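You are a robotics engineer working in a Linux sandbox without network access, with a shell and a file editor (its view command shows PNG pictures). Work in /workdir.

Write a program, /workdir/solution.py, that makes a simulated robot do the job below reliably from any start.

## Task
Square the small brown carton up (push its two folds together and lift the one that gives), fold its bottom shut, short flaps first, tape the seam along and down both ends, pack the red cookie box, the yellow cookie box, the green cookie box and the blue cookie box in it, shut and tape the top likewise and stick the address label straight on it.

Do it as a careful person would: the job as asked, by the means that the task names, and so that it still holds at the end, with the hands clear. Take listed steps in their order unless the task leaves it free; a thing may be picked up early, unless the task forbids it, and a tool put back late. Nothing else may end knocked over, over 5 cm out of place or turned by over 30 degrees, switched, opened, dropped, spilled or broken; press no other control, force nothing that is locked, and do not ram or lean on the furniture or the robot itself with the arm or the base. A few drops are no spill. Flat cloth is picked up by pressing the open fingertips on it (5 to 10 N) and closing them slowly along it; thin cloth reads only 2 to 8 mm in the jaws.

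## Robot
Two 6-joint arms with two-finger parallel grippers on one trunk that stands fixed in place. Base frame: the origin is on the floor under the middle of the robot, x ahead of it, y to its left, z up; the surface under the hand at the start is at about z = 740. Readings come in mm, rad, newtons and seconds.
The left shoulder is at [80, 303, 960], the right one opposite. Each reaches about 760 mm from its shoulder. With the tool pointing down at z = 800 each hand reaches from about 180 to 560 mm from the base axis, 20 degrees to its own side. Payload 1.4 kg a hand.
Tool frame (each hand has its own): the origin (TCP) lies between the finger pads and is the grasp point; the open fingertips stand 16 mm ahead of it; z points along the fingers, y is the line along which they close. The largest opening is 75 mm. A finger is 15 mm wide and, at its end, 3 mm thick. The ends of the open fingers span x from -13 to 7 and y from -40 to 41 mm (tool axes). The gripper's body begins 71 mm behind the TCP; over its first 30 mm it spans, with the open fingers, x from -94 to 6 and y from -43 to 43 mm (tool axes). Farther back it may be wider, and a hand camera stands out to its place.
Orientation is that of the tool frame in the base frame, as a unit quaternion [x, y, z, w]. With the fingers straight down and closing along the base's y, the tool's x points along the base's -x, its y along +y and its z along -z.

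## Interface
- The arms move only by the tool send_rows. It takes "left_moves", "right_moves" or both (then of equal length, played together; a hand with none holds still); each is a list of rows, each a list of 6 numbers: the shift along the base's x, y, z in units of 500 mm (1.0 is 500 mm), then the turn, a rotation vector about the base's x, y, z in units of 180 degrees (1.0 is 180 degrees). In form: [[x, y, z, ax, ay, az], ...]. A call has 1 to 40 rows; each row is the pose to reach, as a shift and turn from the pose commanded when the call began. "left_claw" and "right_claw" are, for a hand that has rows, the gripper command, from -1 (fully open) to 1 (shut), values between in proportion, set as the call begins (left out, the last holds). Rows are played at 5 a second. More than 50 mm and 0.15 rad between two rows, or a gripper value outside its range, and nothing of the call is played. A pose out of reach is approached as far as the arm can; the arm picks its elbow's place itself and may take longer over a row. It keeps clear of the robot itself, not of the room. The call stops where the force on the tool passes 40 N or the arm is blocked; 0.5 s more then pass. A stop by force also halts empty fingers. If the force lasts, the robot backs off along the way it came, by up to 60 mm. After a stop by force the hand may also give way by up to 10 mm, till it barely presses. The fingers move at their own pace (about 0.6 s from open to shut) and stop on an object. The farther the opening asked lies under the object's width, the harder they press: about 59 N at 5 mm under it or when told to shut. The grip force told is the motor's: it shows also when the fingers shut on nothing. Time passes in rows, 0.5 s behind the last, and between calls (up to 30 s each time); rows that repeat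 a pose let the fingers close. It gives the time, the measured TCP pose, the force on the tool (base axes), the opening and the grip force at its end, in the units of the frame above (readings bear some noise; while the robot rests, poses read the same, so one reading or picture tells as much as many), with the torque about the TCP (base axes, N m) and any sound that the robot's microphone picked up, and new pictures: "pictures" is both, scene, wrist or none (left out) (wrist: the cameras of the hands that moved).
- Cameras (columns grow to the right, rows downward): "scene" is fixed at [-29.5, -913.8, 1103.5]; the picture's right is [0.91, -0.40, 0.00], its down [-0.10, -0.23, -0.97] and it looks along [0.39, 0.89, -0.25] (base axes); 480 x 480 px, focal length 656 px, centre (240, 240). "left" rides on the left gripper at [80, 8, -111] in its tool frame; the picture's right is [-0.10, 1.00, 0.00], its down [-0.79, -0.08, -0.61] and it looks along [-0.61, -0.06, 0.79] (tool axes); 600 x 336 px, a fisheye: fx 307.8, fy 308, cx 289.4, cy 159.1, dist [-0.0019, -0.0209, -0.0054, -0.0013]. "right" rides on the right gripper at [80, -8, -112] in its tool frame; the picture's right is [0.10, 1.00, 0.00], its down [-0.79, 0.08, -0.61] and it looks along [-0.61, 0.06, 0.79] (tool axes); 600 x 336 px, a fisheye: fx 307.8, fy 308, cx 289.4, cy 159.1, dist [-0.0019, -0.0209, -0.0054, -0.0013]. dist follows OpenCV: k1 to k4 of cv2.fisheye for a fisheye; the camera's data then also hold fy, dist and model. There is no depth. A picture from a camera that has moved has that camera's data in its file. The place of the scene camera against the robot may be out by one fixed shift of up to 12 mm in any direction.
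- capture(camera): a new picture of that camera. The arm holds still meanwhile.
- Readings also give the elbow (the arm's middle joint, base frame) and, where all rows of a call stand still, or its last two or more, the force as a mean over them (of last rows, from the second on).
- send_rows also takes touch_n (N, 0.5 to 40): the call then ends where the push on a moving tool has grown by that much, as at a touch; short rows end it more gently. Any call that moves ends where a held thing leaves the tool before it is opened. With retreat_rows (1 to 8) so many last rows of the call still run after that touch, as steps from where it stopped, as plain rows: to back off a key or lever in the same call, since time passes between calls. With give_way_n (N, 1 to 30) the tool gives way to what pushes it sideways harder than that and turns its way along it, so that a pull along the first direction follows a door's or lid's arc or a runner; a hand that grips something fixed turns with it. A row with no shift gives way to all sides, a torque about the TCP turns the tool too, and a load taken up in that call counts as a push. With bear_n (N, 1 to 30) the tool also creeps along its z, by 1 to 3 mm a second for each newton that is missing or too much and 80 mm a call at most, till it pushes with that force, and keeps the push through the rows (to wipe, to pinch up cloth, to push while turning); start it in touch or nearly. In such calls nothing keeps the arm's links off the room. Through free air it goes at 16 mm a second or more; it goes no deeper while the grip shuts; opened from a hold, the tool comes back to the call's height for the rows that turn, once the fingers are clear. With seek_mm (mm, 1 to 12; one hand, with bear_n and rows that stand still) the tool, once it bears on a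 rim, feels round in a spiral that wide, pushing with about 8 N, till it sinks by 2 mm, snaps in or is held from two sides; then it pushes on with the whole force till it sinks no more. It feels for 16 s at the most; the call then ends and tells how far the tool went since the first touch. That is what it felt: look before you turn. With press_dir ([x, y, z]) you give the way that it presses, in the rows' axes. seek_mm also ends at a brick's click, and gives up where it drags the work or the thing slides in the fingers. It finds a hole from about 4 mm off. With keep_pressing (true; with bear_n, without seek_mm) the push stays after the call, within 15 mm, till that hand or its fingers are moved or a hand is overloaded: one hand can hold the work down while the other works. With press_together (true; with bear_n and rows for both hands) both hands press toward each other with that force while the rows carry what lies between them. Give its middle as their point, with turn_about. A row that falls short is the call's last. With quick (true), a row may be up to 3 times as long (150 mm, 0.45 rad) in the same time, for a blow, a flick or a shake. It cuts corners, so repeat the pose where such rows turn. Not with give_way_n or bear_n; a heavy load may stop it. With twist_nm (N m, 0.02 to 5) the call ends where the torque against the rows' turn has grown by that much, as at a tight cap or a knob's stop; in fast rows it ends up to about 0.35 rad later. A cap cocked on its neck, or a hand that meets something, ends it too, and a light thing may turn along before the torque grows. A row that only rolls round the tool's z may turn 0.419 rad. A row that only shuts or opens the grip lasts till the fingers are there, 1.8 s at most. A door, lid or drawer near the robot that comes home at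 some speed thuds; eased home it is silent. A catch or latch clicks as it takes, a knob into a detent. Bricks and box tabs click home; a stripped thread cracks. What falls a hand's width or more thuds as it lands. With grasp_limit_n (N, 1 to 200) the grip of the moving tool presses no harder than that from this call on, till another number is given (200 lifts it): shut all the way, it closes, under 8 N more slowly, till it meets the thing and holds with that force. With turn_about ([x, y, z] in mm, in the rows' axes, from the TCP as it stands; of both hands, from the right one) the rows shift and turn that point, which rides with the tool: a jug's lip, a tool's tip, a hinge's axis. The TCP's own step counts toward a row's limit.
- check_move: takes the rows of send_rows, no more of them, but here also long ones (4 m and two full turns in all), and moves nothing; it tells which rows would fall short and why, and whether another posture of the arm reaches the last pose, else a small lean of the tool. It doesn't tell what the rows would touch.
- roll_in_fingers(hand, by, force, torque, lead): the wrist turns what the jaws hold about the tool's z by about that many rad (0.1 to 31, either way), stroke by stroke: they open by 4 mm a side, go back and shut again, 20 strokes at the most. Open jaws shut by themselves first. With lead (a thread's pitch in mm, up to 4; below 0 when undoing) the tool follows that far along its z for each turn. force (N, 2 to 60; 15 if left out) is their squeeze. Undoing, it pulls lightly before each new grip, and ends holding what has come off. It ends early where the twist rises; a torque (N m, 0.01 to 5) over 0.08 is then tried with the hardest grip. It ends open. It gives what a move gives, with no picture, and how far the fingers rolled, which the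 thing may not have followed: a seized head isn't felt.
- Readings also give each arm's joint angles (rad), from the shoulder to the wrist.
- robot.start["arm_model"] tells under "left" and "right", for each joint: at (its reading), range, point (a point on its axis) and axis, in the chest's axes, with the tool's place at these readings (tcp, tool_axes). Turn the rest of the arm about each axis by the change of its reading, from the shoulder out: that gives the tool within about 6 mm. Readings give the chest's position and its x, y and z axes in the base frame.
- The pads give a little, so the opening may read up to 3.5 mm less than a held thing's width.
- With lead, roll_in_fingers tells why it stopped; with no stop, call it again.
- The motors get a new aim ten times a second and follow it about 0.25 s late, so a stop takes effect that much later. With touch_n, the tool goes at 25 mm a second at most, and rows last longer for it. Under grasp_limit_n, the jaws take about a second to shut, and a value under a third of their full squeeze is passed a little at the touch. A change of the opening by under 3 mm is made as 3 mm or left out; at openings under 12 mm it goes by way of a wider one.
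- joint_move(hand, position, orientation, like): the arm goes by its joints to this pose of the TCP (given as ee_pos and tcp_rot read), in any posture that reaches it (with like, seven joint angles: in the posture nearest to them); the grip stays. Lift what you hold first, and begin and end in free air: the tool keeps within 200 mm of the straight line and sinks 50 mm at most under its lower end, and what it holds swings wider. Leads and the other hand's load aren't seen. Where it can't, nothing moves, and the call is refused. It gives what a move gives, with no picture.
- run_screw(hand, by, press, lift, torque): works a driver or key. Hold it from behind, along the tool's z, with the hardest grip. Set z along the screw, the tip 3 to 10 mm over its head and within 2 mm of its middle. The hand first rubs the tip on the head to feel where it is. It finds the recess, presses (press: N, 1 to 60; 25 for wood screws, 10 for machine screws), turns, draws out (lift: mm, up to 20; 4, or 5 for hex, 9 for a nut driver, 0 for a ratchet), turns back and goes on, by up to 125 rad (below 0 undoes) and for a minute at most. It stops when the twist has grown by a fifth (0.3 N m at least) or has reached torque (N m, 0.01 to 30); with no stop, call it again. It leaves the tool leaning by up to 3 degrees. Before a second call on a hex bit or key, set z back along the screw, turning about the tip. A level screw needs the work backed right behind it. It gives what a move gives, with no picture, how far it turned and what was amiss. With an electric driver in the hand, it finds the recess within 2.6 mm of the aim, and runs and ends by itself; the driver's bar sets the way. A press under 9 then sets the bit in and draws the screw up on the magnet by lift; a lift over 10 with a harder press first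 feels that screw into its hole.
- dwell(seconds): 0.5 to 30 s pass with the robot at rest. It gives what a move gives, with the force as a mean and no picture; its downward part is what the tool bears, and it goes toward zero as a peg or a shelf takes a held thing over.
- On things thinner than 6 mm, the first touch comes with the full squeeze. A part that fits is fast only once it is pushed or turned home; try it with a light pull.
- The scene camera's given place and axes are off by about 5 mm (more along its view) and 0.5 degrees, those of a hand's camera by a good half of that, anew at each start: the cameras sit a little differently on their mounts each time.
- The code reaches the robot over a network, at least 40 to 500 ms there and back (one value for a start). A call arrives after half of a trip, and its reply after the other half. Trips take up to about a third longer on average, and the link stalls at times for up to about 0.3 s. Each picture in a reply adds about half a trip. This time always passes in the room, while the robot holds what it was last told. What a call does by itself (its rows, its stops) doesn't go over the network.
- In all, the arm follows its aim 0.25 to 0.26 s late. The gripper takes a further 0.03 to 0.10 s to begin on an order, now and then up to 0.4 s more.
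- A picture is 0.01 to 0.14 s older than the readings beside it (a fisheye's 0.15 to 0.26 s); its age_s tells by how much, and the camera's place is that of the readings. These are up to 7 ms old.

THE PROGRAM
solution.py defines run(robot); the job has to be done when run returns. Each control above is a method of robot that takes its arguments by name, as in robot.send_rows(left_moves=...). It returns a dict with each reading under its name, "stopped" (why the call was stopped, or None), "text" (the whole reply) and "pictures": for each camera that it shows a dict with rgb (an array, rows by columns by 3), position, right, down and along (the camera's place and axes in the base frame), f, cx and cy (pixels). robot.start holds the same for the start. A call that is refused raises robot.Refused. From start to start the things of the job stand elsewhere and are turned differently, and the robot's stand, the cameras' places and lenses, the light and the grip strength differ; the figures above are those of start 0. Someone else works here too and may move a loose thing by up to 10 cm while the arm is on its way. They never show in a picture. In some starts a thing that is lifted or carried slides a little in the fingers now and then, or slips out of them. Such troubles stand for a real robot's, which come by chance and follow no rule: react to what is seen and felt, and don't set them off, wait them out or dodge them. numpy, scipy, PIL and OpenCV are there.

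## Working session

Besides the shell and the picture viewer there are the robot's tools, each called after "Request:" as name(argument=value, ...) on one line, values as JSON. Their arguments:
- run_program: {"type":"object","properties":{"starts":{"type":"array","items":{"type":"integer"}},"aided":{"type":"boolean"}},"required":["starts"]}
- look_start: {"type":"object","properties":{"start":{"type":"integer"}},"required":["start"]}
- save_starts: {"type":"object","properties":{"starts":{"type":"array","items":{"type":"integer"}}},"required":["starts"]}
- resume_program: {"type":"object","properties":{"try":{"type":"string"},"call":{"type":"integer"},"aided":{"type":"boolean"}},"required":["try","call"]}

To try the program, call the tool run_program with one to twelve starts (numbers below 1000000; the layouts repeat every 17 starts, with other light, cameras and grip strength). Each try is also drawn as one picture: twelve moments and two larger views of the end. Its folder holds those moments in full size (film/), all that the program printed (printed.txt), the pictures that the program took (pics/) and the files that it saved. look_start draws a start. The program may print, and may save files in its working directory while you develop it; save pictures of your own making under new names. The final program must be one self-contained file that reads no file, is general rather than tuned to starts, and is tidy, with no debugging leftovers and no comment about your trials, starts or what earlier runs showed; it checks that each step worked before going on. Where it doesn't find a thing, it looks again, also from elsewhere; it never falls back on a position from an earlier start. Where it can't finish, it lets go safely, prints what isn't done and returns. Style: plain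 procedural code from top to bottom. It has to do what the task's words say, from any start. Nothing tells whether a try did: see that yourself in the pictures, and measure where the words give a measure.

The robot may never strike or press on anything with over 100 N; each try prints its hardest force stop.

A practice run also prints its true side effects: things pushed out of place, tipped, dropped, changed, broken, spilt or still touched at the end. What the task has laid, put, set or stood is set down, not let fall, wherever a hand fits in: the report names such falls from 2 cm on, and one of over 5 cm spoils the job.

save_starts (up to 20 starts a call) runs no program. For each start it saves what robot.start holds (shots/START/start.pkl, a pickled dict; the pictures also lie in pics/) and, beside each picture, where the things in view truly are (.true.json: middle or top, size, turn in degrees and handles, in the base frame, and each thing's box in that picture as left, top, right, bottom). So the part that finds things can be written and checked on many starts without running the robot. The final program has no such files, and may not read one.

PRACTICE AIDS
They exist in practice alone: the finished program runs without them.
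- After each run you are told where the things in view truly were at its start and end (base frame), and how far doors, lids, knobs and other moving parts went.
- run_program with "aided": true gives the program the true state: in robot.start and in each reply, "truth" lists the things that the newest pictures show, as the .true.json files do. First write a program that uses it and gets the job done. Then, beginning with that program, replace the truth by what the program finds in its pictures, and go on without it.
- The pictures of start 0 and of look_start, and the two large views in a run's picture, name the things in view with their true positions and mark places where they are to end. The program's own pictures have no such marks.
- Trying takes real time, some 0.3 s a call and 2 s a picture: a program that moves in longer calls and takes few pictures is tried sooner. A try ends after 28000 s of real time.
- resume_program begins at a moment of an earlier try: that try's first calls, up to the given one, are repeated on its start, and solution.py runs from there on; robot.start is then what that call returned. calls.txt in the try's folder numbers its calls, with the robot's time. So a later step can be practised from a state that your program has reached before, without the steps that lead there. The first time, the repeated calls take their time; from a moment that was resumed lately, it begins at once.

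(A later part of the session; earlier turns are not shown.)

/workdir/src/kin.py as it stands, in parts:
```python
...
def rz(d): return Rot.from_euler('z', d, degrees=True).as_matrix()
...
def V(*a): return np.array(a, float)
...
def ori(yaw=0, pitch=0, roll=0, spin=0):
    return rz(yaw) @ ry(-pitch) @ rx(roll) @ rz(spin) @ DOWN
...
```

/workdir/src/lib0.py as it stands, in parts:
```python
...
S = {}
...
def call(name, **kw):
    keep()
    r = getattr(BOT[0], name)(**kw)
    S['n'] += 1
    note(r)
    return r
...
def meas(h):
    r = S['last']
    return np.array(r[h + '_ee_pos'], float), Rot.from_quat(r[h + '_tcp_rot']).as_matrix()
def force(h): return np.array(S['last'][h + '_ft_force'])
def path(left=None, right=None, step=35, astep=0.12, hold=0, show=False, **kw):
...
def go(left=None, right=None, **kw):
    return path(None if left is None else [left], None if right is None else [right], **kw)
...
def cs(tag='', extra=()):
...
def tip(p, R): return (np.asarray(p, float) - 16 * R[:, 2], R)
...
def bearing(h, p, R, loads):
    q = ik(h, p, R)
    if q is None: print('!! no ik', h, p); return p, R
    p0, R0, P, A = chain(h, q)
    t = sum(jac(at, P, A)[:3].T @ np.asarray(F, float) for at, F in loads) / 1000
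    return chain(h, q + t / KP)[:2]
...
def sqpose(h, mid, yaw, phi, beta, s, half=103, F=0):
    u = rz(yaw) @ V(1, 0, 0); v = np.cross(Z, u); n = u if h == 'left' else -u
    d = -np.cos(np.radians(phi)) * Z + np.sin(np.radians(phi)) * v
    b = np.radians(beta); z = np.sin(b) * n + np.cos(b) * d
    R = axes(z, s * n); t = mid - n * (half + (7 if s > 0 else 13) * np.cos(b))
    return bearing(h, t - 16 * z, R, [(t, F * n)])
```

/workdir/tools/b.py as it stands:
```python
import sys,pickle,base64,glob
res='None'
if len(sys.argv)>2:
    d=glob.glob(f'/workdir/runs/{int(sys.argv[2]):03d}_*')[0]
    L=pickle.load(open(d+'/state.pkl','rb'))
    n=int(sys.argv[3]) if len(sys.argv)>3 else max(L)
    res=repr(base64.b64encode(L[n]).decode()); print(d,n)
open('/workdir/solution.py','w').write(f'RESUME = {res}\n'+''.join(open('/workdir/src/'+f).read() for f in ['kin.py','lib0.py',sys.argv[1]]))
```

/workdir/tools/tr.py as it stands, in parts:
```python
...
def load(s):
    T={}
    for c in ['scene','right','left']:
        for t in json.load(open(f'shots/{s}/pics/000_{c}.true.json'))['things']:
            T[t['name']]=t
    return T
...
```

Request:
resume_program(try="024_start0", call=30, aided=true)

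```text
start 0: the program ran to its end; ended at 67 s after 7 calls; force stops 0; side effects: none; picture: runs/025_start0/film.png
truly, at the start (base frame, mm): small brown carton middle [350.0, 84.0, 741.0], turned -99.0 degrees; red cookie box middle [305.0, 311.0, 759.0], turned -77.0 degrees; small brown carton inside top [306.0, 91.0, 818.0], turned -99.0 degrees; yellow cookie box middle [413.0, 425.0, 759.0], turned -144.0 degrees; green cookie box middle [437.0, 292.0, 759.0], turned -54.0 degrees; blue cookie box middle [534.0, 454.0, 759.0], turned 179.0 degrees; address label middle [371.0, -434.0, 815.0], turned -90.0 degrees; small brown carton back bottom flap middle [239.0, -50.0, 750.0], turned to 0.0 degrees (shut 90.0, open 0.0); small brown carton back wall middle [326.0, -64.0, 750.0], turned to 178.0 degrees (shut 90.0, open 0.0); small brown carton right wall middle [322.0, -89.0, 744.0], turned to 2.0 degrees (shut 90.0, open 0.0); small brown carton front bottom flap middle [263.0, 98.0, 741.0], turned to 0.0 degrees (shut 90.0, open 0.0); small brown carton left bottom flap middle [271.0, 122.0, 748.0], turned to 0.0 degrees (shut 90.0, open 0.0); small brown carton left wall middle [354.0, 108.0, 748.0], turned to 2.0 degrees (shut 90.0, open 0.0); small brown carton back top flap middle [413.0, -78.0, 750.0], turned to 0.0 degrees (shut 90.0, open 0.0); small brown carton right top flap middle [405.0, -103.0, 744.0], turned to -0.0 degrees (shut 90.0, open 0.0); small brown carton front top flap middle [437.0, 70.0, 741.0], turned to 0.0 degrees (shut 90.0, open 0.0)
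truly, at the end (base frame, mm): small brown carton middle [353.0, 117.0, 741.0], turned -86.0 degrees; red cookie box middle [306.0, 314.0, 759.0], turned -78.0 degrees; small brown carton inside top [309.0, 114.0, 818.0], turned -86.0 degrees; green cookie box middle [438.0, 297.0, 759.0], turned -52.0 degrees; blue cookie box middle [534.0, 454.0, 759.0], turned 179.0 degrees; address label middle [371.0, -434.0, 815.0], turned -90.0 degrees; small brown carton left wall middle [349.0, 175.0, 805.0], turned to 54.8 degrees (shut 90.0, open 0.0); small brown carton left top flap middle [434.0, 180.0, 805.0], turned to 1.3 degrees (shut 90.0, open 0.0); small brown carton right wall middle [363.0, -27.0, 804.0], turned to 54.8 degrees (shut 90.0, open 0.0); small brown carton right top flap middle [448.0, -21.0, 803.0], turned to -0.0 degrees (shut 90.0, open 0.0); small brown carton left bottom flap middle [265.0, 169.0, 805.0], turned to 1.0 degrees (shut 90.0, open 0.0); small brown carton right bottom flap middle [279.0, -33.0, 803.0], turned to -0.0 degrees (shut 90.0, open 0.0); small brown carton back wall middle [359.0, 31.0, 867.0], turned to 125.2 degrees (shut 90.0, open 0.0); small brown carton front top flap middle [441.0, 123.0, 742.0], turned to 0.0 degrees (shut 90.0, open 0.0); small brown carton back top flap middle [447.0, 37.0, 867.0], turned to 0.1 degrees (shut 90.0, open 0.0); small brown carton back bottom flap middle [272.0, 25.0, 867.0], turned to 0.1 degrees (shut 90.0, open 0.0)
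truly, parts that move: small brown carton back bottom flap turns from 90 (shut) to 0 (open) degrees: 0 at the start, 0 to 0.1 on the way, 0.1 at the end; small brown carton back wall turns from 90 (shut) to 0 (open) degrees: 178 at the start, 45 to 178 on the way, 125.2 at the end; small brown carton right wall turns from 90 (shut) to 0 (open) degrees: 2 at the start, 2 to 135 on the way, 54.8 at the end; small brown carton front bottom flap turns from 90 (shut) to 0 (open) degrees: 0 at the start, 0 to 1.3 on the way, 1 at the end; small brown carton left bottom flap turns from 90 (shut) to 0 (open) degrees: 0 at the start, 0 to 1 on the way, 1 at the end; small brown carton left wall turns from 90 (shut) to 0 (open) degrees: 2 at the start, 2 to 135 on the way, 54.8 at the end; small brown carton back top flap turns from 90 (shut) to 0 (open) degrees: 0 at the start, 0 to 0.1 on the way, 0.1 at the end; small brown carton right top flap turns from 90 (shut) to 0 (open) degrees: -0 at the start, -0 to -0 on the way, -0 at the end
#31  c [344, 116, 741] y-98 t0 th=86.1 Fb=1 Lb=1 Lt=1 
#32 l at [358.1 266.  842.7] err [2.  3.5 0.8] [ 1.2 -0.6 -0.1] F [-0.4  0.7  0.5] op 67.2
#32 r at [314.1 -36.5 837.4] err [-1.7 -4.5 -3.7] [-1.   1.  -0.1] F [-0.1 -1.3  2.9] op 67.8
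#32  c [344, 116, 741] y-98 t0 th=86.1 Fb=1 Lb=1 Lt=1 
#33 l at [349.4 234.2 839.3] err [ 7.6  9.6 -6.3] [ 2.6 -1.4  1.5] F [ 2.3  3.8 -0.5] op 67.2
#33 r at [315.4   1.8 847.3] err [  1.5 -17.4 -14.5] [-3.5  1.7 -2.8] F [-1.8 -5.   0.7] op 67.8
#33  c [348, 108, 742] y-104 t0 th=94.4 Fb=1 Lb=1 Lt=1 
#34 l at [362.4 139.4 925. ] err [-0.8  0.4 -2.7] [-0.1  0.7 -0.2] F [ 0.8  0.5 -1.6] op 67.2
#34 r at [361.8 -74.8 927.7] err [-3.2 -0.3 -6.3] [-0.5  1.  -0.5] F [-1.   0.2  0.2] op 67.8
#34  c [363, 83, 741] y-89 t0 th=68.5 Fb=1 Lb=1 Lt=1 
#35 l at [386.8 139.  932.5] err [0.2 0.6 2.7] [-0.4 -0.9  0.3] F [-1.6  0.   0.1] op 67.2
#35 r at [382.4 -76.  932.6] err [-3.2 -0.3  1.1] [-0.9 -0.5  0.2] F [-2.7 -0.2  0.2] op 67.8
#35  c [363, 83, 741] y-89 t0 th=68.5 Fb=1 Lb=1 Lt=1 
{'name': 'small brown carton', 'centre': [363.0, 83.0, 741.0], 'size': [200.0, 100.0, 3.0], 'yaw': -89.0, 'tilt': 0, 'foot_top_z': [740.0, 743.0]}
#36 l at [389.3 138.4 882.9] err [ 2.8 -0.   6.1] [-0.5 -1.   0.2] F [0.4 0.3 0. ] op 67.2
#36 r at [388.6 -74.8 887.7] err [2.5 0.8 8.8] [ 0.1 -0.8 -0.1] F [ 0.6 -0.1  1.4] op 67.8
#36  c [353, 116, 741] y-86 t0 th=47.5 Lb=1 Lt=1 
#37 l at [386.5 179.2 873.1] err [ 0.6 -2.6  2.7] [-0.5 -0.7  0.4] F [-1.5 -0.9  0.4] op 67.2
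#37 r at [ 384.9 -122.2  873.1] err [-0.2  3.3  3.8] [ 0.5 -0.3 -0.1] F [-1.2  0.4  0. ] op 67.8
#37  c [353, 117, 741] y-86 t0 th=54.8 Lb=1 Lt=1 
{'name': 'small brown carton', 'centre': [353.0, 117.0, 741.0], 'size': [200.0, 100.0, 3.0], 'yaw': -86.0, 'tilt': 0, 'foot_top_z': [740.0, 743.0]}
calls 37
```

```bash
cd /workdir; python3 tools/v.py -c 3 -s 1 0 1 2; cat runs/025_start0/calls.txt | tail -8 | cut -c1-200; ls runs/025_start0/film
```

```text
/workdir/runs/025_start0 ['042_scene', '044_scene', '046_scene', '047_scene', '048_scene', '049_scene'] (1440, 480)
30 45.9 s send_rows
31 50.1 s send_rows
32 51.3 s send_rows
33 53.7 s send_rows
34 56.7 s send_rows
35 61.9 s send_rows
36 64.3 s send_rows
37 66.7 s send_rows
00_22s.png
01_28s.png
02_34s.png
03_39s.png
04_45s.png
05_46s.png
06_51s.png
07_57s.png
08_62s.png
09_64s.png
10_67s.png
11_67s.png
```

View /workdir/view/a.png

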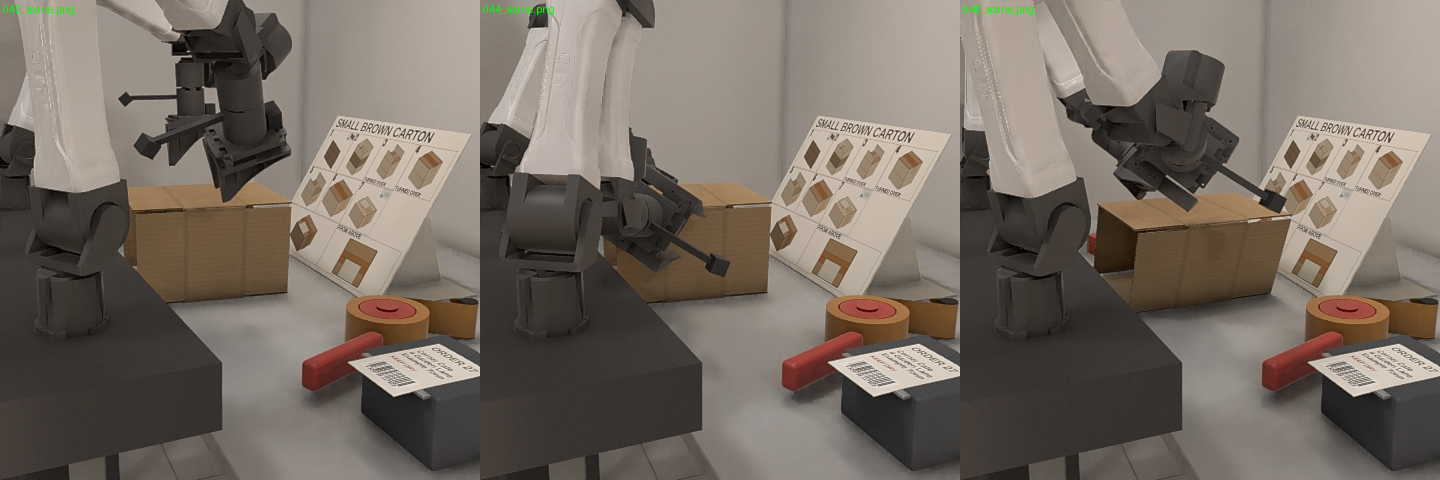

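```bash
cd /workdir; cat > src/p1.py <<'E'
def main():
    c=V(344,116,741); a=-98
    mid=V(344,116,836)
    def P(mid,a,phi,half=103,F=0): return dict(left=sqpose('left',mid,a,phi,50,1,half,F),right=sqpose('right',mid,a,phi,56,-1,half,F))
    def seq(L,**k): return path([x['left'] for x in L],[x['right'] for x in L],**k)
    def rep():
        o=''
        for h in ('left','right'):
            p,R=meas(h); t=p+16*R[:,2]
            o+=' %s %s %s F%s'%(h[0],t+34*R[:,1],t-34*R[:,1],force(h))
        print(o); cs()
    rep()
    for dz in (10,20,30,45,60):
        seq([P(mid+Z*dz,a,55,103,6)],hold=1,step=10,pictures='both' if dz==20 else 'none'); rep()
E
python3 tools/b.py p1.py 25 33
```

```text
/workdir/runs/025_start0 33
```

Request:
resume_program(try="025_start0", call=33, aided=true)

```text
start 0: the program ran to its end; ended at 60 s after 5 calls; force stops 0; side effects: post carton right is still touched; post carton left is still touched; post carton left bottom is still touched; picture: runs/026_start0/film.png
truly, at the start (base frame, mm): small brown carton middle [350.0, 84.0, 741.0], turned -99.0 degrees; red cookie box middle [305.0, 311.0, 759.0], turned -77.0 degrees; small brown carton inside top [306.0, 91.0, 818.0], turned -99.0 degrees; yellow cookie box middle [413.0, 425.0, 759.0], turned -144.0 degrees; green cookie box middle [437.0, 292.0, 759.0], turned -54.0 degrees; blue cookie box middle [534.0, 454.0, 759.0], turned 179.0 degrees; address label middle [371.0, -434.0, 815.0], turned -90.0 degrees; small brown carton back bottom flap middle [239.0, -50.0, 750.0], turned to 0.0 degrees (shut 90.0, open 0.0); small brown carton back wall middle [326.0, -64.0, 750.0], turned to 178.0 degrees (shut 90.0, open 0.0); small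 brown carton right wall middle [322.0, -89.0, 744.0], turned to 2.0 degrees (shut 90.0, open 0.0); small brown carton front bottom flap middle [263.0, 98.0, 741.0], turned to 0.0 degrees (shut 90.0, open 0.0); small brown carton left bottom flap middle [271.0, 122.0, 748.0], turned to 0.0 degrees (shut 90.0, open 0.0); small brown carton left wall middle [354.0, 108.0, 748.0], turned to 2.0 degrees (shut 90.0, open 0.0); small brown carton back top flap middle [413.0, -78.0, 750.0], turned to 0.0 degrees (shut 90.0, open 0.0); small brown carton right top flap middle [405.0, -103.0, 744.0], turned to -0.0 degrees (shut 90.0, open 0.0); small brown carton front top flap middle [437.0, 70.0, 741.0], turned to 0.0 degrees (shut 90.0, open 0.0)
truly, at the end (base frame, mm): small brown carton middle [346.0, 111.0, 773.0], turned -103.0 degrees; red cookie box middle [306.0, 314.0, 759.0], turned -78.0 degrees; yellow cookie box middle [413.0, 425.0, 759.0], turned -144.0 degrees; green cookie box middle [438.0, 297.0, 759.0], turned -52.0 degrees; address label middle [371.0, -434.0, 815.0], turned -90.0 degrees; small brown carton right wall middle [325.0, 20.0, 881.0], turned to 74.0 degrees (shut 90.0, open 0.0); small brown carton right bottom flap middle [243.0, 39.0, 880.0], turned to -0.0 degrees (shut 90.0, open 0.0); small brown carton left wall middle [369.0, 208.0, 818.0], turned to 74.0 degrees (shut 90.0, open 0.0); small brown carton left bottom flap middle [287.0, 227.0, 818.0], turned to 1.0 degrees (shut 90.0, open 0.0); small brown carton right top flap middle [407.0, 1.0, 880.0], turned to -0.0 degrees (shut 90.0, open 0.0); small brown carton back wall middle [348.0, 118.0, 926.0], turned to 106.0 degrees (shut 90.0, open 0.0); small brown carton back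 bottom flap middle [262.0, 138.0, 926.0], turned to 0.0 degrees (shut 90.0, open 0.0); small brown carton left top flap middle [451.0, 188.0, 818.0], turned to 1.3 degrees (shut 90.0, open 0.0); small brown carton back top flap middle [434.0, 98.0, 926.0], turned to 0.0 degrees (shut 90.0, open 0.0); small brown carton front bottom flap middle [261.0, 131.0, 773.0], turned to 1.2 degrees (shut 90.0, open 0.0); small brown carton front top flap middle [432.0, 91.0, 773.0], turned to 0.0 degrees (shut 90.0, open 0.0)
truly, parts that move: small brown carton back bottom flap turns from 90 (shut) to 0 (open) degrees: 0 at the start, 0 to 0 on the way, 0 at the end; small brown carton back wall turns from 90 (shut) to 0 (open) degrees: 178 at the start, 85.6 to 178 on the way, 106 at the end; small brown carton right wall turns from 90 (shut) to 0 (open) degrees: 2 at the start, 2 to 94.4 on the way, 74 at the end; small brown carton front bottom flap turns from 90 (shut) to 0 (open) degrees: 0 at the start, 0 to 1.2 on the way, 1.2 at the end; small brown carton left bottom flap turns from 90 (shut) to 0 (open) degrees: 0 at the start, 0 to 1 on the way, 1 at the end; small brown carton left wall turns from 90 (shut) to 0 (open) degrees: 2 at the start, 2 to 94.4 on the way, 74 at the end; small brown carton back top flap turns from 90 (shut) to 0 (open) degrees: 0 at the start, 0 to 0 on the way, 0 at the end; small brown carton right top flap turns from 90 (shut) to 0 (open) degrees: -0 at the start, -0 to -0 on the way, -0 at the end
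 l [336.5 223.3 805.8] [375.8 218.  861. ] F[ 0.2  4.2 -1.5] r [304.9  17.1 814.7] [343.5  11.8 870.5] F[-2.2 -5.1 -0.3]
#33  c [348, 108, 742] y-104 t0 th=94.4 Lb=1 Lt=1 
 l [336.7 223.2 814.1] [375.8 217.7 869.5] F[ 0.8  4.3 -2.1] r [303.2  16.7 818.5] [342.4  12.2 873.9] F[-1.6 -3.5 -2.3]
#34  c [346, 107, 744] y-105 t1 th=94 Lb=1 Lt=1 
 l [337.1 223.1 824.1] [375.8 217.6 879.7] F[ 0.9  3.9 -1.5] r [303.   16.4 827.6] [342.2  12.  883. ] F[-0.8 -4.6 -1.8]
#35  c [347, 107, 748] y-105 t4 th=90.9 Fb=1 Lb=1 Lt=1 
 l [338.  223.2 834.4] [376.4 217.5 890.2] F[ 2.   3.7 -1.9] r [304.2  17.5 840.9] [342.9  12.4 896.6] F[-1.8 -4.  -0.9]
#36  c [345, 105, 755] y-104 t8 th=88.7 Fb=1 Lb=1 Lt=1 
 l [334.7 222.  848.8] [374.  216.7 904. ] F[ 1.4  3.8 -0.3] r [303.8  17.5 858.1] [342.2  12.1 913.9] F[-1.1 -4.5 -1.7]
#37  c [346, 106, 763] y-104 t12 th=81.8 Fb=1 Lb=1 Lt=1 
 l [332.9 221.3 863.5] [372.7 216.1 918.3] F[ 0.1  1.8 -1.5] r [306.   20.9 877.8] [343.7  14.7 934. ] F[-0.6 -2.5 -1.2]
#38  c [346, 111, 773] y-103 t18 th=74 Fb=1 Lb=1 Lt=1 
calls 38
```

```bash
cd /workdir; cat > src/p1.py <<'E'
def main():
    c=V(344,116,741); a=-98
    mid=V(350,116,832)
    def P(mid,a,phi,half=103,F=0): return dict(left=sqpose('left',mid,a,phi,50,1,half,F),right=sqpose('right',mid,a,phi,56,-1,half,F))
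    def seq(L,**k): return path([x['left'] for x in L],[x['right'] for x in L],**k)
    def rep():
        o=''
        for h in ('left','right'):
            p,R=meas(h); t=p+16*R[:,2]
            o+=' %s %s %s F%s'%(h[0],t+34*R[:,1],t-34*R[:,1],force(h))
        print(o); cs()
    F=12
    seq([P(mid,a,55,103,f) for f in (0,4,8,F)],hold=2,step=10); rep()
    for dz in (15,40):
        seq([P(mid+Z*dz,a,55,103,F)],hold=1,step=10); rep()
    m2=V(380,30,915)
    seq([P(m2,-90,45,103,F)],hold=1,step=15,pictures='scene'); rep()
    seq([P(m2,-90,p,103,F) for p in (30,15,0,-15,-35)],hold=2,step=15,astep=.08,pictures='scene'); rep()
    seq([P(V(380,30,862),-90,-35,103,F)],hold=2,step=8,pictures='scene'); rep()
    seq([P(V(380,30,862),-90,-35,103,2),P(V(380,30,862),-90,-35,135)],hold=2,step=8,pictures='scene'); cs()
E
python3 tools/b.py p1.py 25 32
```

```text
/workdir/runs/025_start0 32
```

Request:
resume_program(try="025_start0", call=32, aided=true)

```text
start 0: the program ran to its end; ended at 70 s after 7 calls; force stops 0; side effects: none; picture: runs/027_start0/film.png
truly, at the start (base frame, mm): small brown carton middle [350.0, 84.0, 741.0], turned -99.0 degrees; red cookie box middle [305.0, 311.0, 759.0], turned -77.0 degrees; small brown carton inside top [306.0, 91.0, 818.0], turned -99.0 degrees; yellow cookie box middle [413.0, 425.0, 759.0], turned -144.0 degrees; green cookie box middle [437.0, 292.0, 759.0], turned -54.0 degrees; blue cookie box middle [534.0, 454.0, 759.0], turned 179.0 degrees; address label middle [371.0, -434.0, 815.0], turned -90.0 degrees; small brown carton back bottom flap middle [239.0, -50.0, 750.0], turned to 0.0 degrees (shut 90.0, open 0.0); small brown carton back wall middle [326.0, -64.0, 750.0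], turned to 178.0 degrees (shut 90.0, open 0.0); small brown carton right wall middle [322.0, -89.0, 744.0], turned to 2.0 degrees (shut 90.0, open 0.0); small brown carton front bottom flap middle [263.0, 98.0, 741.0], turned to 0.0 degrees (shut 90.0, open 0.0); small brown carton left bottom flap middle [271.0, 122.0, 748.0], turned to 0.0 degrees (shut 90.0, open 0.0); small brown carton left wall middle [354.0, 108.0, 748.0], turned to 2.0 degrees (shut 90.0, open 0.0); small brown carton back top flap middle [413.0, -78.0, 750.0], turned to 0.0 degrees (shut 90.0, open 0.0); small brown carton right top flap middle [405.0, -103.0, 744.0], turned to -0.0 degrees (shut 90.0, open 0.0); small brown carton front top flap middle [437.0, 70.0, 741.0], turned to 0.0 degrees (shut 90.0, open 0.0)
truly, at the end (base frame, mm): small brown carton middle [365.0, 52.0, 865.0], turned -119.0 degrees; red cookie box middle [304.0, 312.0, 759.0], turned -79.0 degrees; small brown carton inside top [432.0, 16.0, 910.0], turned -119.0 degrees; yellow cookie box middle [413.0, 425.0, 759.0], turned -144.0 degrees; green cookie box middle [438.0, 297.0, 759.0], turned -52.0 degrees; blue cookie box middle [534.0, 454.0, 759.0], turned 179.0 degrees; address label middle [371.0, -434.0, 815.0], turned -90.0 degrees; small brown carton right wall middle [383.0, -75.0, 865.0], turned to 88.2 degrees (shut 90.0, open 0.0); small brown carton right bottom flap middle [381.0, -78.0, 950.0], turned to -4.2 degrees (shut 90.0, open 0.0); small brown carton right top flap middle [383.0, -75.0, 781.0], turned to 0.1 degrees (shut 90.0, open 0.0); small brown carton left wall middle [480.0, 103.0, 865.0], turned to 88.2 degrees (shut 90.0, open 0.0); small brown carton left bottom flap middle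 [481.0, 103.0, 950.0], turned to -0.4 degrees (shut 90.0, open 0.0); small brown carton back wall middle [498.0, -25.0, 865.0], turned to 91.8 degrees (shut 90.0, open 0.0); small brown carton left top flap middle [481.0, 104.0, 781.0], turned to -1.3 degrees (shut 90.0, open 0.0); small brown carton front bottom flap middle [363.0, 54.0, 953.0], turned to -4.3 degrees (shut 90.0, open 0.0); small brown carton front top flap middle [366.0, 52.0, 778.0], turned to 0.4 degrees (shut 90.0, open 0.0)
truly, parts that move: small brown carton back bottom flap turns from 90 (shut) to 0 (open) degrees: 0 at the start, -13.1 to 0 on the way, -13.1 at the end; small brown carton back wall turns from 90 (shut) to 0 (open) degrees: 178 at the start, 45 to 178 on the way, 91.8 at the end; small brown carton right wall turns from 90 (shut) to 0 (open) degrees: 2 at the start, 2 to 135 on the way, 88.2 at the end; small brown carton front bottom flap turns from 90 (shut) to 0 (open) degrees: 0 at the start, -15.8 to 1.2 on the way, -4.3 at the end; small brown carton left bottom flap turns from 90 (shut) to 0 (open) degrees: 0 at the start, -14.5 to 1 on the way, -0.4 at the end; small brown carton left wall turns from 90 (shut) to 0 (open) degrees: 2 at the start, 2 to 135 on the way, 88.2 at the end; small brown carton back top flap turns from 90 (shut) to 0 (open) degrees: 0 at the start, 0 to 0 on the way, 0 at the end; small brown carton right top flap turns from 90 (shut) to 0 (open) degrees: -0 at the start, -0 to 0.1 on the way, 0.1 at the end
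 l [325.2 206.  810.7] [367.3 202.8 863.9] F[-0.2  2.1  1.4] r [299.5  48.2 829.9] [337.3  42.8 886.2] F[-0.2 -1.5  0.4]
#33  c [337, 107, 802] y-122 t27 th=128.2 Fb=1 Lb=1 
 l [322.  204.6 822.4] [365.2 201.8 874.8] F[ 0.1  1.1 -1.5] r [302.3  52.8 855. ] [338.7  45.4 911.9] F[ 0.  -1.3 -1.8]
#34  c [327, 112, 823] y-128 t32 th=130.7 Fb=1 Lb=1 
 l [324.5 204.6 848.2] [367.2 201.7 901.1] F[ 0.3  0.  -0.9] r [302.4  52.6 882.9] [338.6  44.9 940. ] F[ 0.2 -1.5 -0.8]
#35  c [308, 115, 846] y-137 t44 th=131.2 Fb=1 Lb=1 Lt=1 
 l [336.  118.8 898.3] [385.2 117.2 945.2] F[ 1.4  1.5 -2.1] r [332.7 -46.7 907.7] [379.6 -43.  956.7] F[-1.1 -0.7 -0.9]
#36  c [307, 58, 893] y-142 t84 th=128.6 Lb=1 Lt=1 Rb=2 
 l [368.6 114.  973.6] [430.4 109.9 945.6] F[-1.6  2.6  6.8] r [352.1 -43.3 993.4] [410.2 -33.7 959.3] F[-7.5 -5.5  8.7]
#37  c [342, 69, 881] y-149 t94 th=132.5 Bb=-10 Fb=-15 Lb=-10 Rb=-14 
 l [379.2 111.  961.6] [441.1 107.  933.6] F[-3.3  4.7 17.2] r [359.5 -41.3 980.1] [417.2 -30.7 945.7] F[ -7.6 -11.9  18.9]
#38  c [353, 68, 865] y-151 t92 th=135 Bb=-13 Fb=-16 Ft=-2 Lb=-14 Rb=-16 
#39  c [365, 52, 865] y-119 t90 th=88.2 Fb=-4 Lt=-1 Rb=-4 
calls 39
```

```bash
cd /workdir
cat > src/p1.py <<'E'
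def main():
    def stroke(p,R,F,d,tag):
        out=[]
        for sgn in (1,-1):
            L=[bearing('right',*tip(p+sgn*d*k,R),[(p+sgn*d*k,-F*Z)]) for k in (-.2,.6,1)]
            for x in L[1:]:
                go(right=x,step=12); f=force('right'); pm=meas('right')[0]
            out.append('F %s p %s c %s'%(f,pm,S['now']['c']['centre']))
        print(tag,*out,sep='\n   ')
    for tag,R,cl in (('down',ori(0,0),1),('pitch35',ori(0,35),1)):
        p=V(330,-40,800)
        go(right=tip(p,R),right_claw=cl)
        if tag=='down': stroke(p,R,0,V(0,50,0),'air')
        p=V(330,-40,751)
        go(right=tip(p,R)); go(right=bearing('right',*tip(p,R),[(p,-15*Z)]),hold=2,show=True)
        stroke(p,R,15,V(0,50,0),tag)
        go(right=tip(p+Z*50,R))
    R=ori(0,0); p=V(270,-215,740)
    go(right=tip(p+60*Z,R)); go(right=tip(p,R)); go(right=bearing('right',*tip(p,R),[(p,-15*Z)]),hold=2,show=True)
    stroke(p,R,15,V(0,30,0),'table')
    go(right=tip(p+Z*50,R))
E
python3 tools/b.py p1.py
```

```text
(no output)
```

Request:
run_program(starts=[0], aided=true)

```text
start 0: the program ran to its end; ended at 29 s after 28 calls; force stops 0; side effects: none; picture: runs/028_start0/film.png
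truly, at the start (base frame, mm): small brown carton middle [350.0, 84.0, 741.0], turned -99.0 degrees; red cookie box middle [305.0, 311.0, 759.0], turned -77.0 degrees; small brown carton inside top [306.0, 91.0, 818.0], turned -99.0 degrees; yellow cookie box middle [413.0, 425.0, 759.0], turned -144.0 degrees; green cookie box middle [437.0, 292.0, 759.0], turned -54.0 degrees; blue cookie box middle [534.0, 454.0, 759.0], turned 179.0 degrees; address label middle [371.0, -434.0, 815.0], turned -90.0 degrees; small brown carton back bottom flap middle [239.0, -50.0, 750.0], turned to 0.0 degrees (shut 90.0, open 0.0); small brown carton back wall middle [326.0, -64.0, 750.0], turned to 178.0 degrees (shut 90.0, open 0.0); small brown carton right wall middle [322.0, -89.0, 744.0], turned to 2.0 degrees (shut 90.0, open 0.0); small brown carton front bottom flap middle [263.0, 98.0, 741.0], turned to 0.0 degrees (shut 90.0, open 0.0); small brown carton left bottom flap middle [271.0, 122.0, 748.0], turned to 0.0 degrees (shut 90.0, open 0.0); small brown carton left wall middle [354.0, 108.0, 748.0], turned to 2.0 degrees (shut 90.0, open 0.0); small brown carton back top flap middle [413.0, -78.0, 750.0], turned to 0.0 degrees (shut 90.0, open 0.0); small brown carton right top flap middle [405.0, -103.0, 744.0], turned to -0.0 degrees (shut 90.0, open 0.0); small brown carton front top flap middle [437.0, 70.0, 741.0], turned to 0.0 degrees (shut 90.0, open 0.0)
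truly, at the end (base frame, mm): small brown carton middle [352.0, 72.0, 742.0], turned -99.0 degrees; red cookie box middle [305.0, 311.0, 759.0], turned -77.0 degrees; small brown carton inside top [308.0, 79.0, 818.0], turned -99.0 degrees; yellow cookie box middle [413.0, 425.0, 759.0], turned -144.0 degrees; green cookie box middle [437.0, 292.0, 759.0], turned -54.0 degrees; blue cookie box middle [534.0, 454.0, 759.0], turned 179.0 degrees; address label middle [371.0, -434.0, 815.0], turned -90.0 degrees; small brown carton back wall middle [329.0, -76.0, 750.0], turned to 178.0 degrees (shut 90.0, open 0.0); small brown carton back bottom flap middle [242.0, -63.0, 750.0], turned to 0.0 degrees (shut 90.0, open 0.0); small brown carton right wall middle [325.0, -101.0, 744.0], turned to 2.0 degrees (shut 90.0, open 0.0); small brown carton right bottom flap middle [241.0, -88.0, 744.0], turned to 0.0 degrees (shut 90.0, open 0.0); small brown carton front bottom flap middle [265.0, 85.0, 741.0], turned to -0.0 degrees (shut 90.0, open 0.0); small brown carton left wall middle [356.0, 97.0, 748.0], turned to 2.0 degrees (shut 90.0, open 0.0); small brown carton left bottom flap middle [272.0, 110.0, 748.0], turned to 0.0 degrees (shut 90.0, open 0.0); small brown carton back top flap middle [416.0, -90.0, 750.0], turned to 0.0 degrees (shut 90.0, open 0.0); small brown carton right top flap middle [408.0, -114.0, 744.0], turned to 0.0 degrees (shut 90.0, open 0.0)
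truly, parts that move: small brown carton back bottom flap turns from 90 (shut) to 0 (open) degrees: 0 at the start, 0 to 0 on the way, 0 at the end; small brown carton back wall turns from 90 (shut) to 0 (open) degrees: 178 at the start, 178 to 178 on the way, 178 at the end; small brown carton right wall turns from 90 (shut) to 0 (open) degrees: 2 at the start, 2 to 2 on the way, 2 at the end; small brown carton front bottom flap turns from 90 (shut) to 0 (open) degrees: 0 at the start, 0 to 0 on the way, -0 at the end; small brown carton left bottom flap turns from 90 (shut) to 0 (open) degrees: 0 at the start, 0 to 0 on the way, 0 at the end; small brown carton left wall turns from 90 (shut) to 0 (open) degrees: 2 at the start, 2 to 2 on the way, 2 at the end; small brown carton back top flap turns from 90 (shut) to 0 (open) degrees: 0 at the start, 0 to 0 on the way, 0 at the end; small brown carton right top flap turns from 90 (shut) to 0 (open) degrees: -0 at the start, -0 to -0 on the way, 0 at the end
rad)
pitch35
   F [ 6.1 -7.4 32.6] p [318.8 -24.4 799.5] c [352.0, 72.0, 742.0]
   F [ 4.7 -8.  33. ] p [318.8 -24.3 799.5] c [352.0, 72.0, 742.0]
#20 r at [319.5 -23.9 801.3] err [ -1.3  16.1 -12.8] [3.9 4.  4.9] F [ 6.3 -6.5 33.3] op 0.0
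     right hand out of reach, approached as far as the arm can: row 1 (row 1: the arm would meet the robot's body; short by 7.0 mm and 0.035 rad)
#21 r at [319.4 -23.9 801.4] err [ 49.4 191.1 -14.6] [  5.2 -31.    3.6] F [ 6.9 -7.9 32.3] op 0.0
     right hand out of reach, approached as far as the arm can: row 1 (row 1: the arm would meet the robot's body; short by 33.0 mm and 0.087 rad)
#22 r at [319.4 -23.9 801.4] err [ 49.4 191.1  45.4] [  5.2 -31.    3.6] F [ 6.9 -8.2 31.8] op 0.0
     right hand out of reach, approached as far as the arm can: row 1 (row 1: the arm would meet the robot's body; short by 34.0 mm and 0.087 rad)
#23 r at [319.4 -23.9 801.4] err [ 50. 195.  58.] [  6.2 -30.3   3.9] F [ 8.2 -7.2 32.6] op 0.0
     right hand out of reach, approached as far as the arm can: row 1 (row 1: the arm would meet the robot's body; short by 35.0 mm and 0.087 rad)
#24 r at [319.4 -23.9 801.4] err [ 50.3 177.9  58.7] [  6.5 -30.4   4. ] F [ 6.9 -7.7 31.8] op 0.0
     right hand out of reach, approached as far as the arm can: row 1 (row 1: the arm would meet the robot's body; short by 11.0 mm and 0.035 rad)
#25 r at [319.4 -23.9 801.4] err [ 50.6 166.6  59.2] [  6.6 -30.4   4. ] F [ 6.7 -7.7 33.1] op 0.0
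     right hand out of reach, approached as far as the arm can: row 1 (row 1: the arm would meet the robot's body; short by 12.0 mm and 0.035 rad)
#26 r at [319.4 -23.8 801.4] err [ 49.7 212.2  57.5] [  6.  -30.3   3.9] F [ 6.6 -7.7 32.7] op 0.0
     right hand out of reach, approached as far as the arm can: row 1 (row 1: the arm would meet the robot's body; short by 12.0 mm and 0.035 rad)
#27 r at [319.4 -23.8 801.4] err [ 49.5 223.6  57.2] [  5.9 -30.3   3.8] F [ 7.  -7.6 32.6] op 0.0
     right hand out of reach, approached as far as the arm can: row 1 (row 1: the arm would meet the robot's body; short by 12.0 mm and 0.035 rad)
table
   F [ 6.7 -7.7 33.1] p [319.4 -23.9 801.4] c [352.0, 72.0, 742.0]
   F [ 7.  -7.6 32.6] p [319.4 -23.8 801.4] c [352.0, 72.0, 742.0]
#28 r at [319.4 -23.8 801.4] err [ 49.4 191.2  -4.6] [  5.2 -31.    3.6] F [ 6.9 -7.3 31.6] op 0.0
     right hand out of reach, approached as far as the arm can: row 1 (row 1: the arm would meet the robot's body; short by 33.0 mm and 0.087 rad)
calls 28
```

```bash
cd /workdir; head -22 runs/028_start0/printed.txt | cut -c1-220; python3 tools/v.py -c 3 -s 1 f5 f7 f11
```

```text
air
   F [-2.7 -2.1  0.4] p [330.8   8.9 818. ] c [350.0, 84.0, 741.0]
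   F [ 1.3  0.8 -0.7] p [328.1 -87.7 813. ] c [350.0, 84.0, 741.0]
#7 r at [330.1 -45.1 764.9] err [ 6.8  9.5 29.1] [ 2.9 -0.6 -0.1] F [-1.5 -2.  14.4] op 0.0
down
   F [ 1.3 -7.9 17.2] p [328.5 -40.4 767.3] c [350.0, 84.0, 745.0]
   F [0.4 5.  9.7] p [335.5 -57.5 762.9] c [352.0, 75.0, 745.0]
#15 r at [318.7 -24.4 799.5] err [42.6 53.3 71.4] [11.2 -6.1  3.1] F [ 5.2 -9.3 32.6] op 0.0
     right hand out of reach, approached as far as the arm can: row 1 (row 1: the arm would meet the robot's body; short by 30.0 mm and 0.105 rad)
#16 r at [318.8 -24.4 799.5] err [41.  24.9 74.3] [11.5 -5.8  3.1] F [ 5.6 -8.7 33.7] op 0.0
     right hand out of reach, approached as far as the arm can: row 1 (row 1: the arm would meet the robot's body; short by 11.0 mm and 0.035 rad)
#17 r at [318.8 -24.4 799.5] err [39.9  5.9 76.5] [11.7 -5.7  3.2] F [ 6.1 -7.4 32.6] op 0.0
     right hand out of reach, approached as far as the arm can: row 1 (row 1: the arm would meet the robot's body; short by 11.0 mm and 0.035 rad)
#18 r at [318.8 -24.3 799.5] err [44.8 81.7 68.9] [10.9 -6.4  3.1] F [ 5.3 -8.  32.6] op 0.0
     right hand out of reach, approached as far as the arm can: row 1 (row 1: the arm would meet the robot's body; short by 11.0 mm and 0.017 rad)
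#19 r at [318.8 -24.3 799.5] err [ 46.4 100.3  67.5] [10.6 -6.7  3.1] F [ 4.7 -8.  33. ] op 0.0
     right hand out of reach, approached as far as the arm can: row 1 (row 1: the arm would meet the robot's body; short by 11.0 mm and 0.017 rad)
pitch35
   F [ 6.1 -7.4 32.6] p [318.8 -24.4 799.5] c [352.0, 72.0, 742.0]
   F [ 4.7 -8.  33. ] p [318.8 -24.3 799.5] c [352.0, 72.0, 742.0]
#20 r at [319.5 -23.9 801.3] err [ -1.3  16.1 -12.8] [3.9 4.  4.9] F [ 6.3 -6.5 33.3] op 0.0
     right hand out of reach, approached as far as the arm can: row 1 (row 1: the arm would meet the robot's body; short by 7.0 mm and 0.035 rad)
/workdir/runs/028_start0 [] (1920, 400)
```

View /workdir/view/a.png

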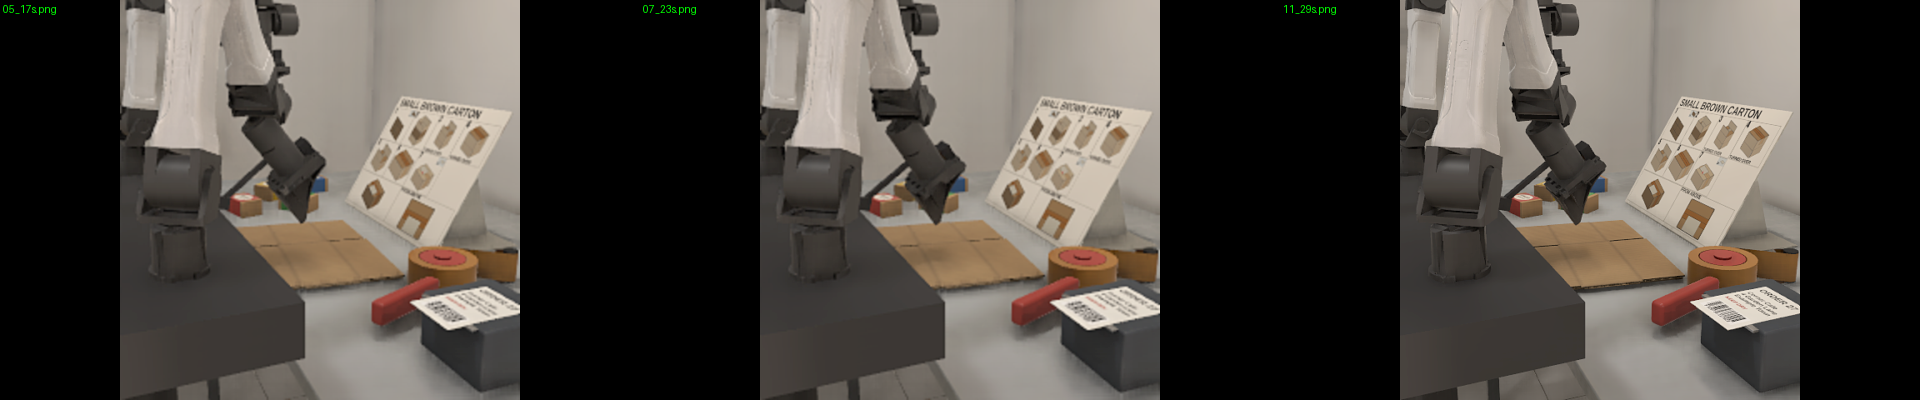

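```bash
cd /workdir; python3 - <<'E'
import json,numpy as np,cv2,sys
sys.path.insert(0,'src')
ims=[]
for s in (0,1,3,5,9,12):
    im=cv2.imread(f'shots/{s}/pics/000_scene.png'); c=json.load(open(f'shots/{s}/pics/000_scene.json'))
    if s==0: print(c)
    im=(255*(im/255.)**.6).astype(np.uint8)
    def pr(p):
        d=np.array(p)-c['position']; z=d@c['along']; return (int(c['cx']+c['f']*(d@c['right'])/z),int(c['cy']+c['f']*(d@c['down'])/z)),z
    for (x,z,col) in ((140,893,(0,255,0)),(187,830,(0,0,255))):
        for y in range(-480,481,40):
            p,d=pr((x,y,z))
            if d>0: cv2.circle(im,p,1,col,-1)
    for y in (-300,300):
        for z in (830,860,893,960):
            p,d=pr((60,y,z)); cv2.circle(im,p,2,(255,255,0),-1)
    ims.append(im)
cv2.imwrite('view/a.png',np.vstack([np.hstack(ims[:3]),np.hstack(ims[3:])]))
E
```

```text
{'position': [-29.5, -913.8, 1103.5], 'right': [0.9147, -0.4041, 0.0], 'down': [-0.1004, -0.2273, -0.9686], 'along': [0.3914, 0.886, -0.2485], 'f': 656.1, 'cx': 240.0, 'cy': 240.0, 'age_s': 0.097}
```

View /workdir/view/a.png

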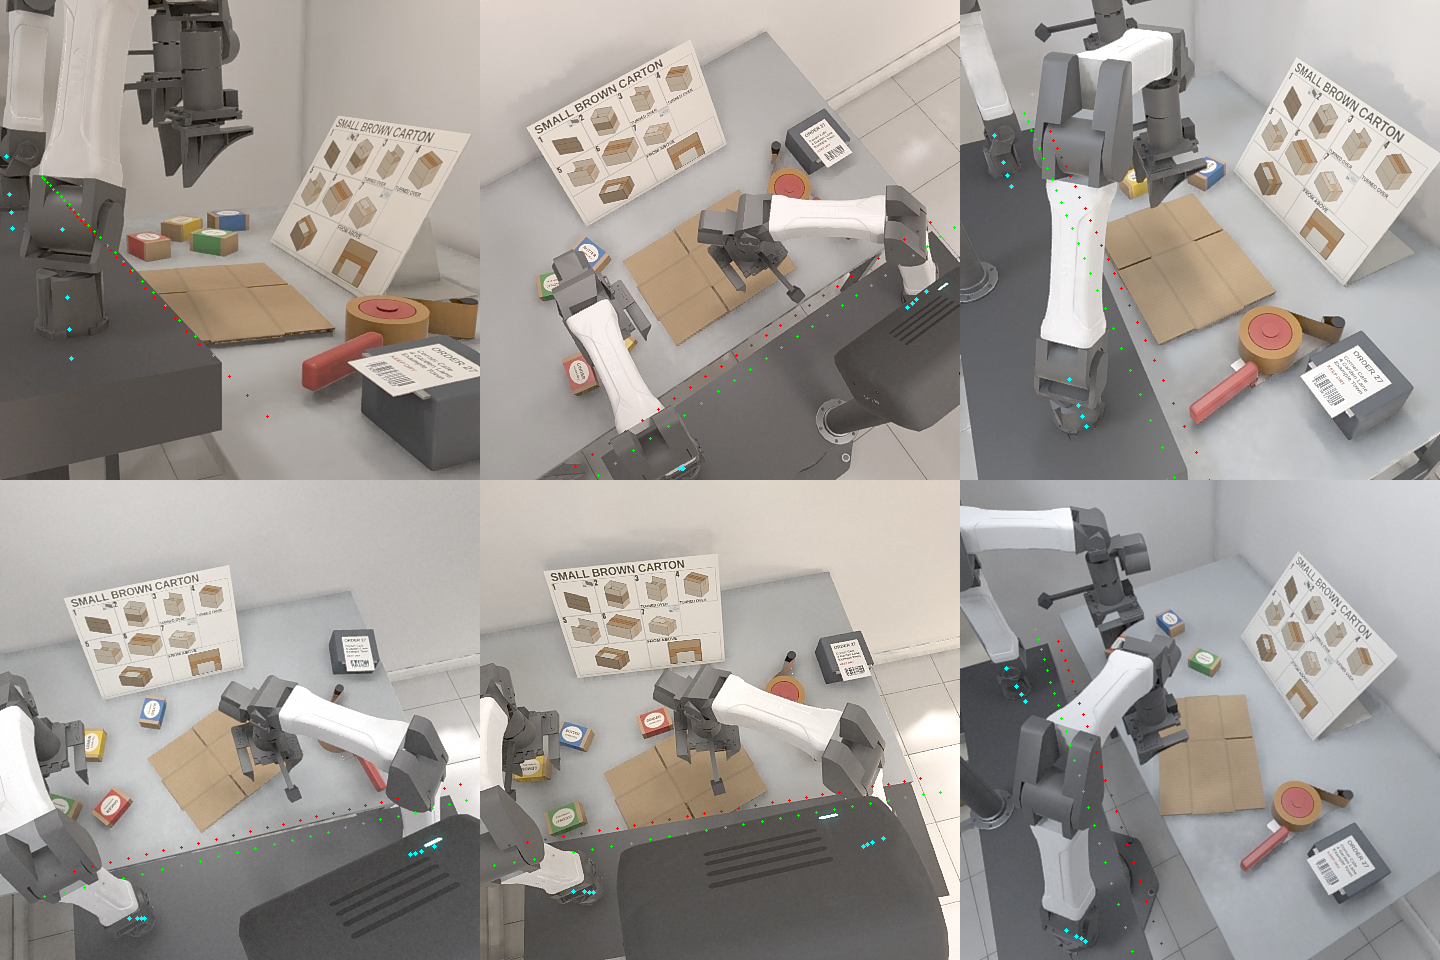

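```bash
cd /workdir
cat > src/p1.py <<'E'
def main():
    c=V(340,88,741); a=-98
    u=rz(a)@V(1,0,0)
    A=c-100*u; H=c+100*u
    A[2]=740; H[2]=743
    RR=ori(a+90,12,30)
    def B(th):
        t=np.radians(th); du=max(-3,(3-11*np.cos(t))/max(np.sin(t),.3))
        return H+(u*np.cos(t)+Z*np.sin(t))*150+(du-12)*u-4*Z
    def to(th): go(right=tip(B(th),RR),hold=1,step=15,pictures='none'); cs('cmd %d'%th)
    call('dwell',seconds=30); cs()
    for th in (70,50,30,20): to(th)
    for th in (60,92): to(th)
    for th in (50,20): to(th)
E
python3 tools/b.py p1.py 23 16
```

```text
/workdir/runs/023_start0 16
```

Request:
resume_program(try="023_start0", call=16, aided=true)

```text
start 0: the program ran to its end; ended at 69 s after 9 calls; force stops 0; side effects: post carton is still touched; post carton right is still touched; post carton back is still touched; picture: runs/029_start0/film.png
truly, at the start (base frame, mm): small brown carton middle [350.0, 84.0, 741.0], turned -99.0 degrees; red cookie box middle [305.0, 311.0, 759.0], turned -77.0 degrees; small brown carton inside top [306.0, 91.0, 818.0], turned -99.0 degrees; yellow cookie box middle [413.0, 425.0, 759.0], turned -144.0 degrees; green cookie box middle [437.0, 292.0, 759.0], turned -54.0 degrees; blue cookie box middle [534.0, 454.0, 759.0], turned 179.0 degrees; address label middle [371.0, -434.0, 815.0], turned -90.0 degrees; small brown carton back bottom flap middle [239.0, -50.0, 750.0], turned to 0.0 degrees (shut 90.0, open 0.0); small brown carton back wall middle [326.0, -64.0, 750.0], turned to 178.0 degrees (shut 90.0, open 0.0); small brown carton right wall middle [322.0, -89.0, 744.0], turned to 2.0 degrees (shut 90.0, open 0.0); small brown carton front bottom flap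 middle [263.0, 98.0, 741.0], turned to 0.0 degrees (shut 90.0, open 0.0); small brown carton left bottom flap middle [271.0, 122.0, 748.0], turned to 0.0 degrees (shut 90.0, open 0.0); small brown carton left wall middle [354.0, 108.0, 748.0], turned to 2.0 degrees (shut 90.0, open 0.0); small brown carton back top flap middle [413.0, -78.0, 750.0], turned to 0.0 degrees (shut 90.0, open 0.0); small brown carton right top flap middle [405.0, -103.0, 744.0], turned to -0.0 degrees (shut 90.0, open 0.0); small brown carton front top flap middle [437.0, 70.0, 741.0], turned to 0.0 degrees (shut 90.0, open 0.0)
truly, at the end (base frame, mm): small brown carton middle [339.0, 90.0, 741.0], turned -99.0 degrees; red cookie box middle [305.0, 311.0, 759.0], turned -77.0 degrees; small brown carton inside top [295.0, 97.0, 818.0], turned -99.0 degrees; yellow cookie box middle [413.0, 425.0, 759.0], turned -144.0 degrees; green cookie box middle [437.0, 292.0, 759.0], turned -54.0 degrees; blue cookie box middle [534.0, 454.0, 759.0], turned 179.0 degrees; address label middle [371.0, -434.0, 815.0], turned -90.0 degrees; small brown carton right wall middle [312.0, -78.0, 771.0], turned to 23.3 degrees (shut 90.0, open 0.0); small brown carton left wall middle [344.0, 121.0, 774.0], turned to 23.3 degrees (shut 90.0, open 0.0); small brown carton back wall middle [317.0, -46.0, 804.0], turned to 156.7 degrees (shut 90.0, open 0.0); small brown carton left top flap middle [427.0, 108.0, 774.0], turned to 0.0 degrees (shut 90.0, open 0.0); small brown carton right bottom flap middle [229.0, -65.0, 771.0], turned to -0.0 degrees (shut 90.0, open 0.0); small brown carton right top flap middle [396.0, -91.0, 771.0], turned to -0.0 degrees (shut 90.0, open 0.0); small brown carton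 left bottom flap middle [260.0, 134.0, 774.0], turned to 0.0 degrees (shut 90.0, open 0.0); small brown carton back bottom flap middle [230.0, -33.0, 804.0], turned to 0.0 degrees (shut 90.0, open 0.0); small brown carton back top flap middle [404.0, -60.0, 804.0], turned to 0.0 degrees (shut 90.0, open 0.0)
truly, parts that move: small brown carton back bottom flap turns from 90 (shut) to 0 (open) degrees: 0 at the start, 0 to 0 on the way, 0 at the end; small brown carton back wall turns from 90 (shut) to 0 (open) degrees: 178 at the start, 88.5 to 178 on the way, 156.7 at the end; small brown carton right wall turns from 90 (shut) to 0 (open) degrees: 2 at the start, 2 to 91.5 on the way, 23.3 at the end; small brown carton front bottom flap turns from 90 (shut) to 0 (open) degrees: 0 at the start, 0 to 0.8 on the way, 0.8 at the end; small brown carton left bottom flap turns from 90 (shut) to 0 (open) degrees: 0 at the start, 0 to 0 on the way, 0 at the end; small brown carton left wall turns from 90 (shut) to 0 (open) degrees: 2 at the start, 2 to 91.5 on the way, 23.3 at the end; small brown carton back top flap turns from 90 (shut) to 0 (open) degrees: 0 at the start, 0 to 0 on the way, 0 at the end; small brown carton right top flap turns from 90 (shut) to 0 (open) degrees: -0 at the start, -0 to -0 on the way, -0 at the end
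#17  c [340, 88, 743] y-98 t1 th=91.1 
#18 cmd 70 c [339, 89, 743] y-99 t1 th=74.1 
#19 cmd 50 c [339, 89, 742] y-99 t0 th=54.7 
#20 cmd 30 c [339, 89, 741] y-99 t0 th=34.4 
#21 cmd 20 c [339, 90, 741] y-99 t0 th=23.3 
#22 cmd 60 c [340, 89, 743] y-99 t1 th=60.9 
#23 cmd 92 c [339, 89, 747] y-100 t2 th=91.5 
#24 cmd 50 c [339, 89, 742] y-100 t0 th=55.4 
#25 cmd 20 c [339, 90, 741] y-99 t0 th=23.3 
calls 25
```

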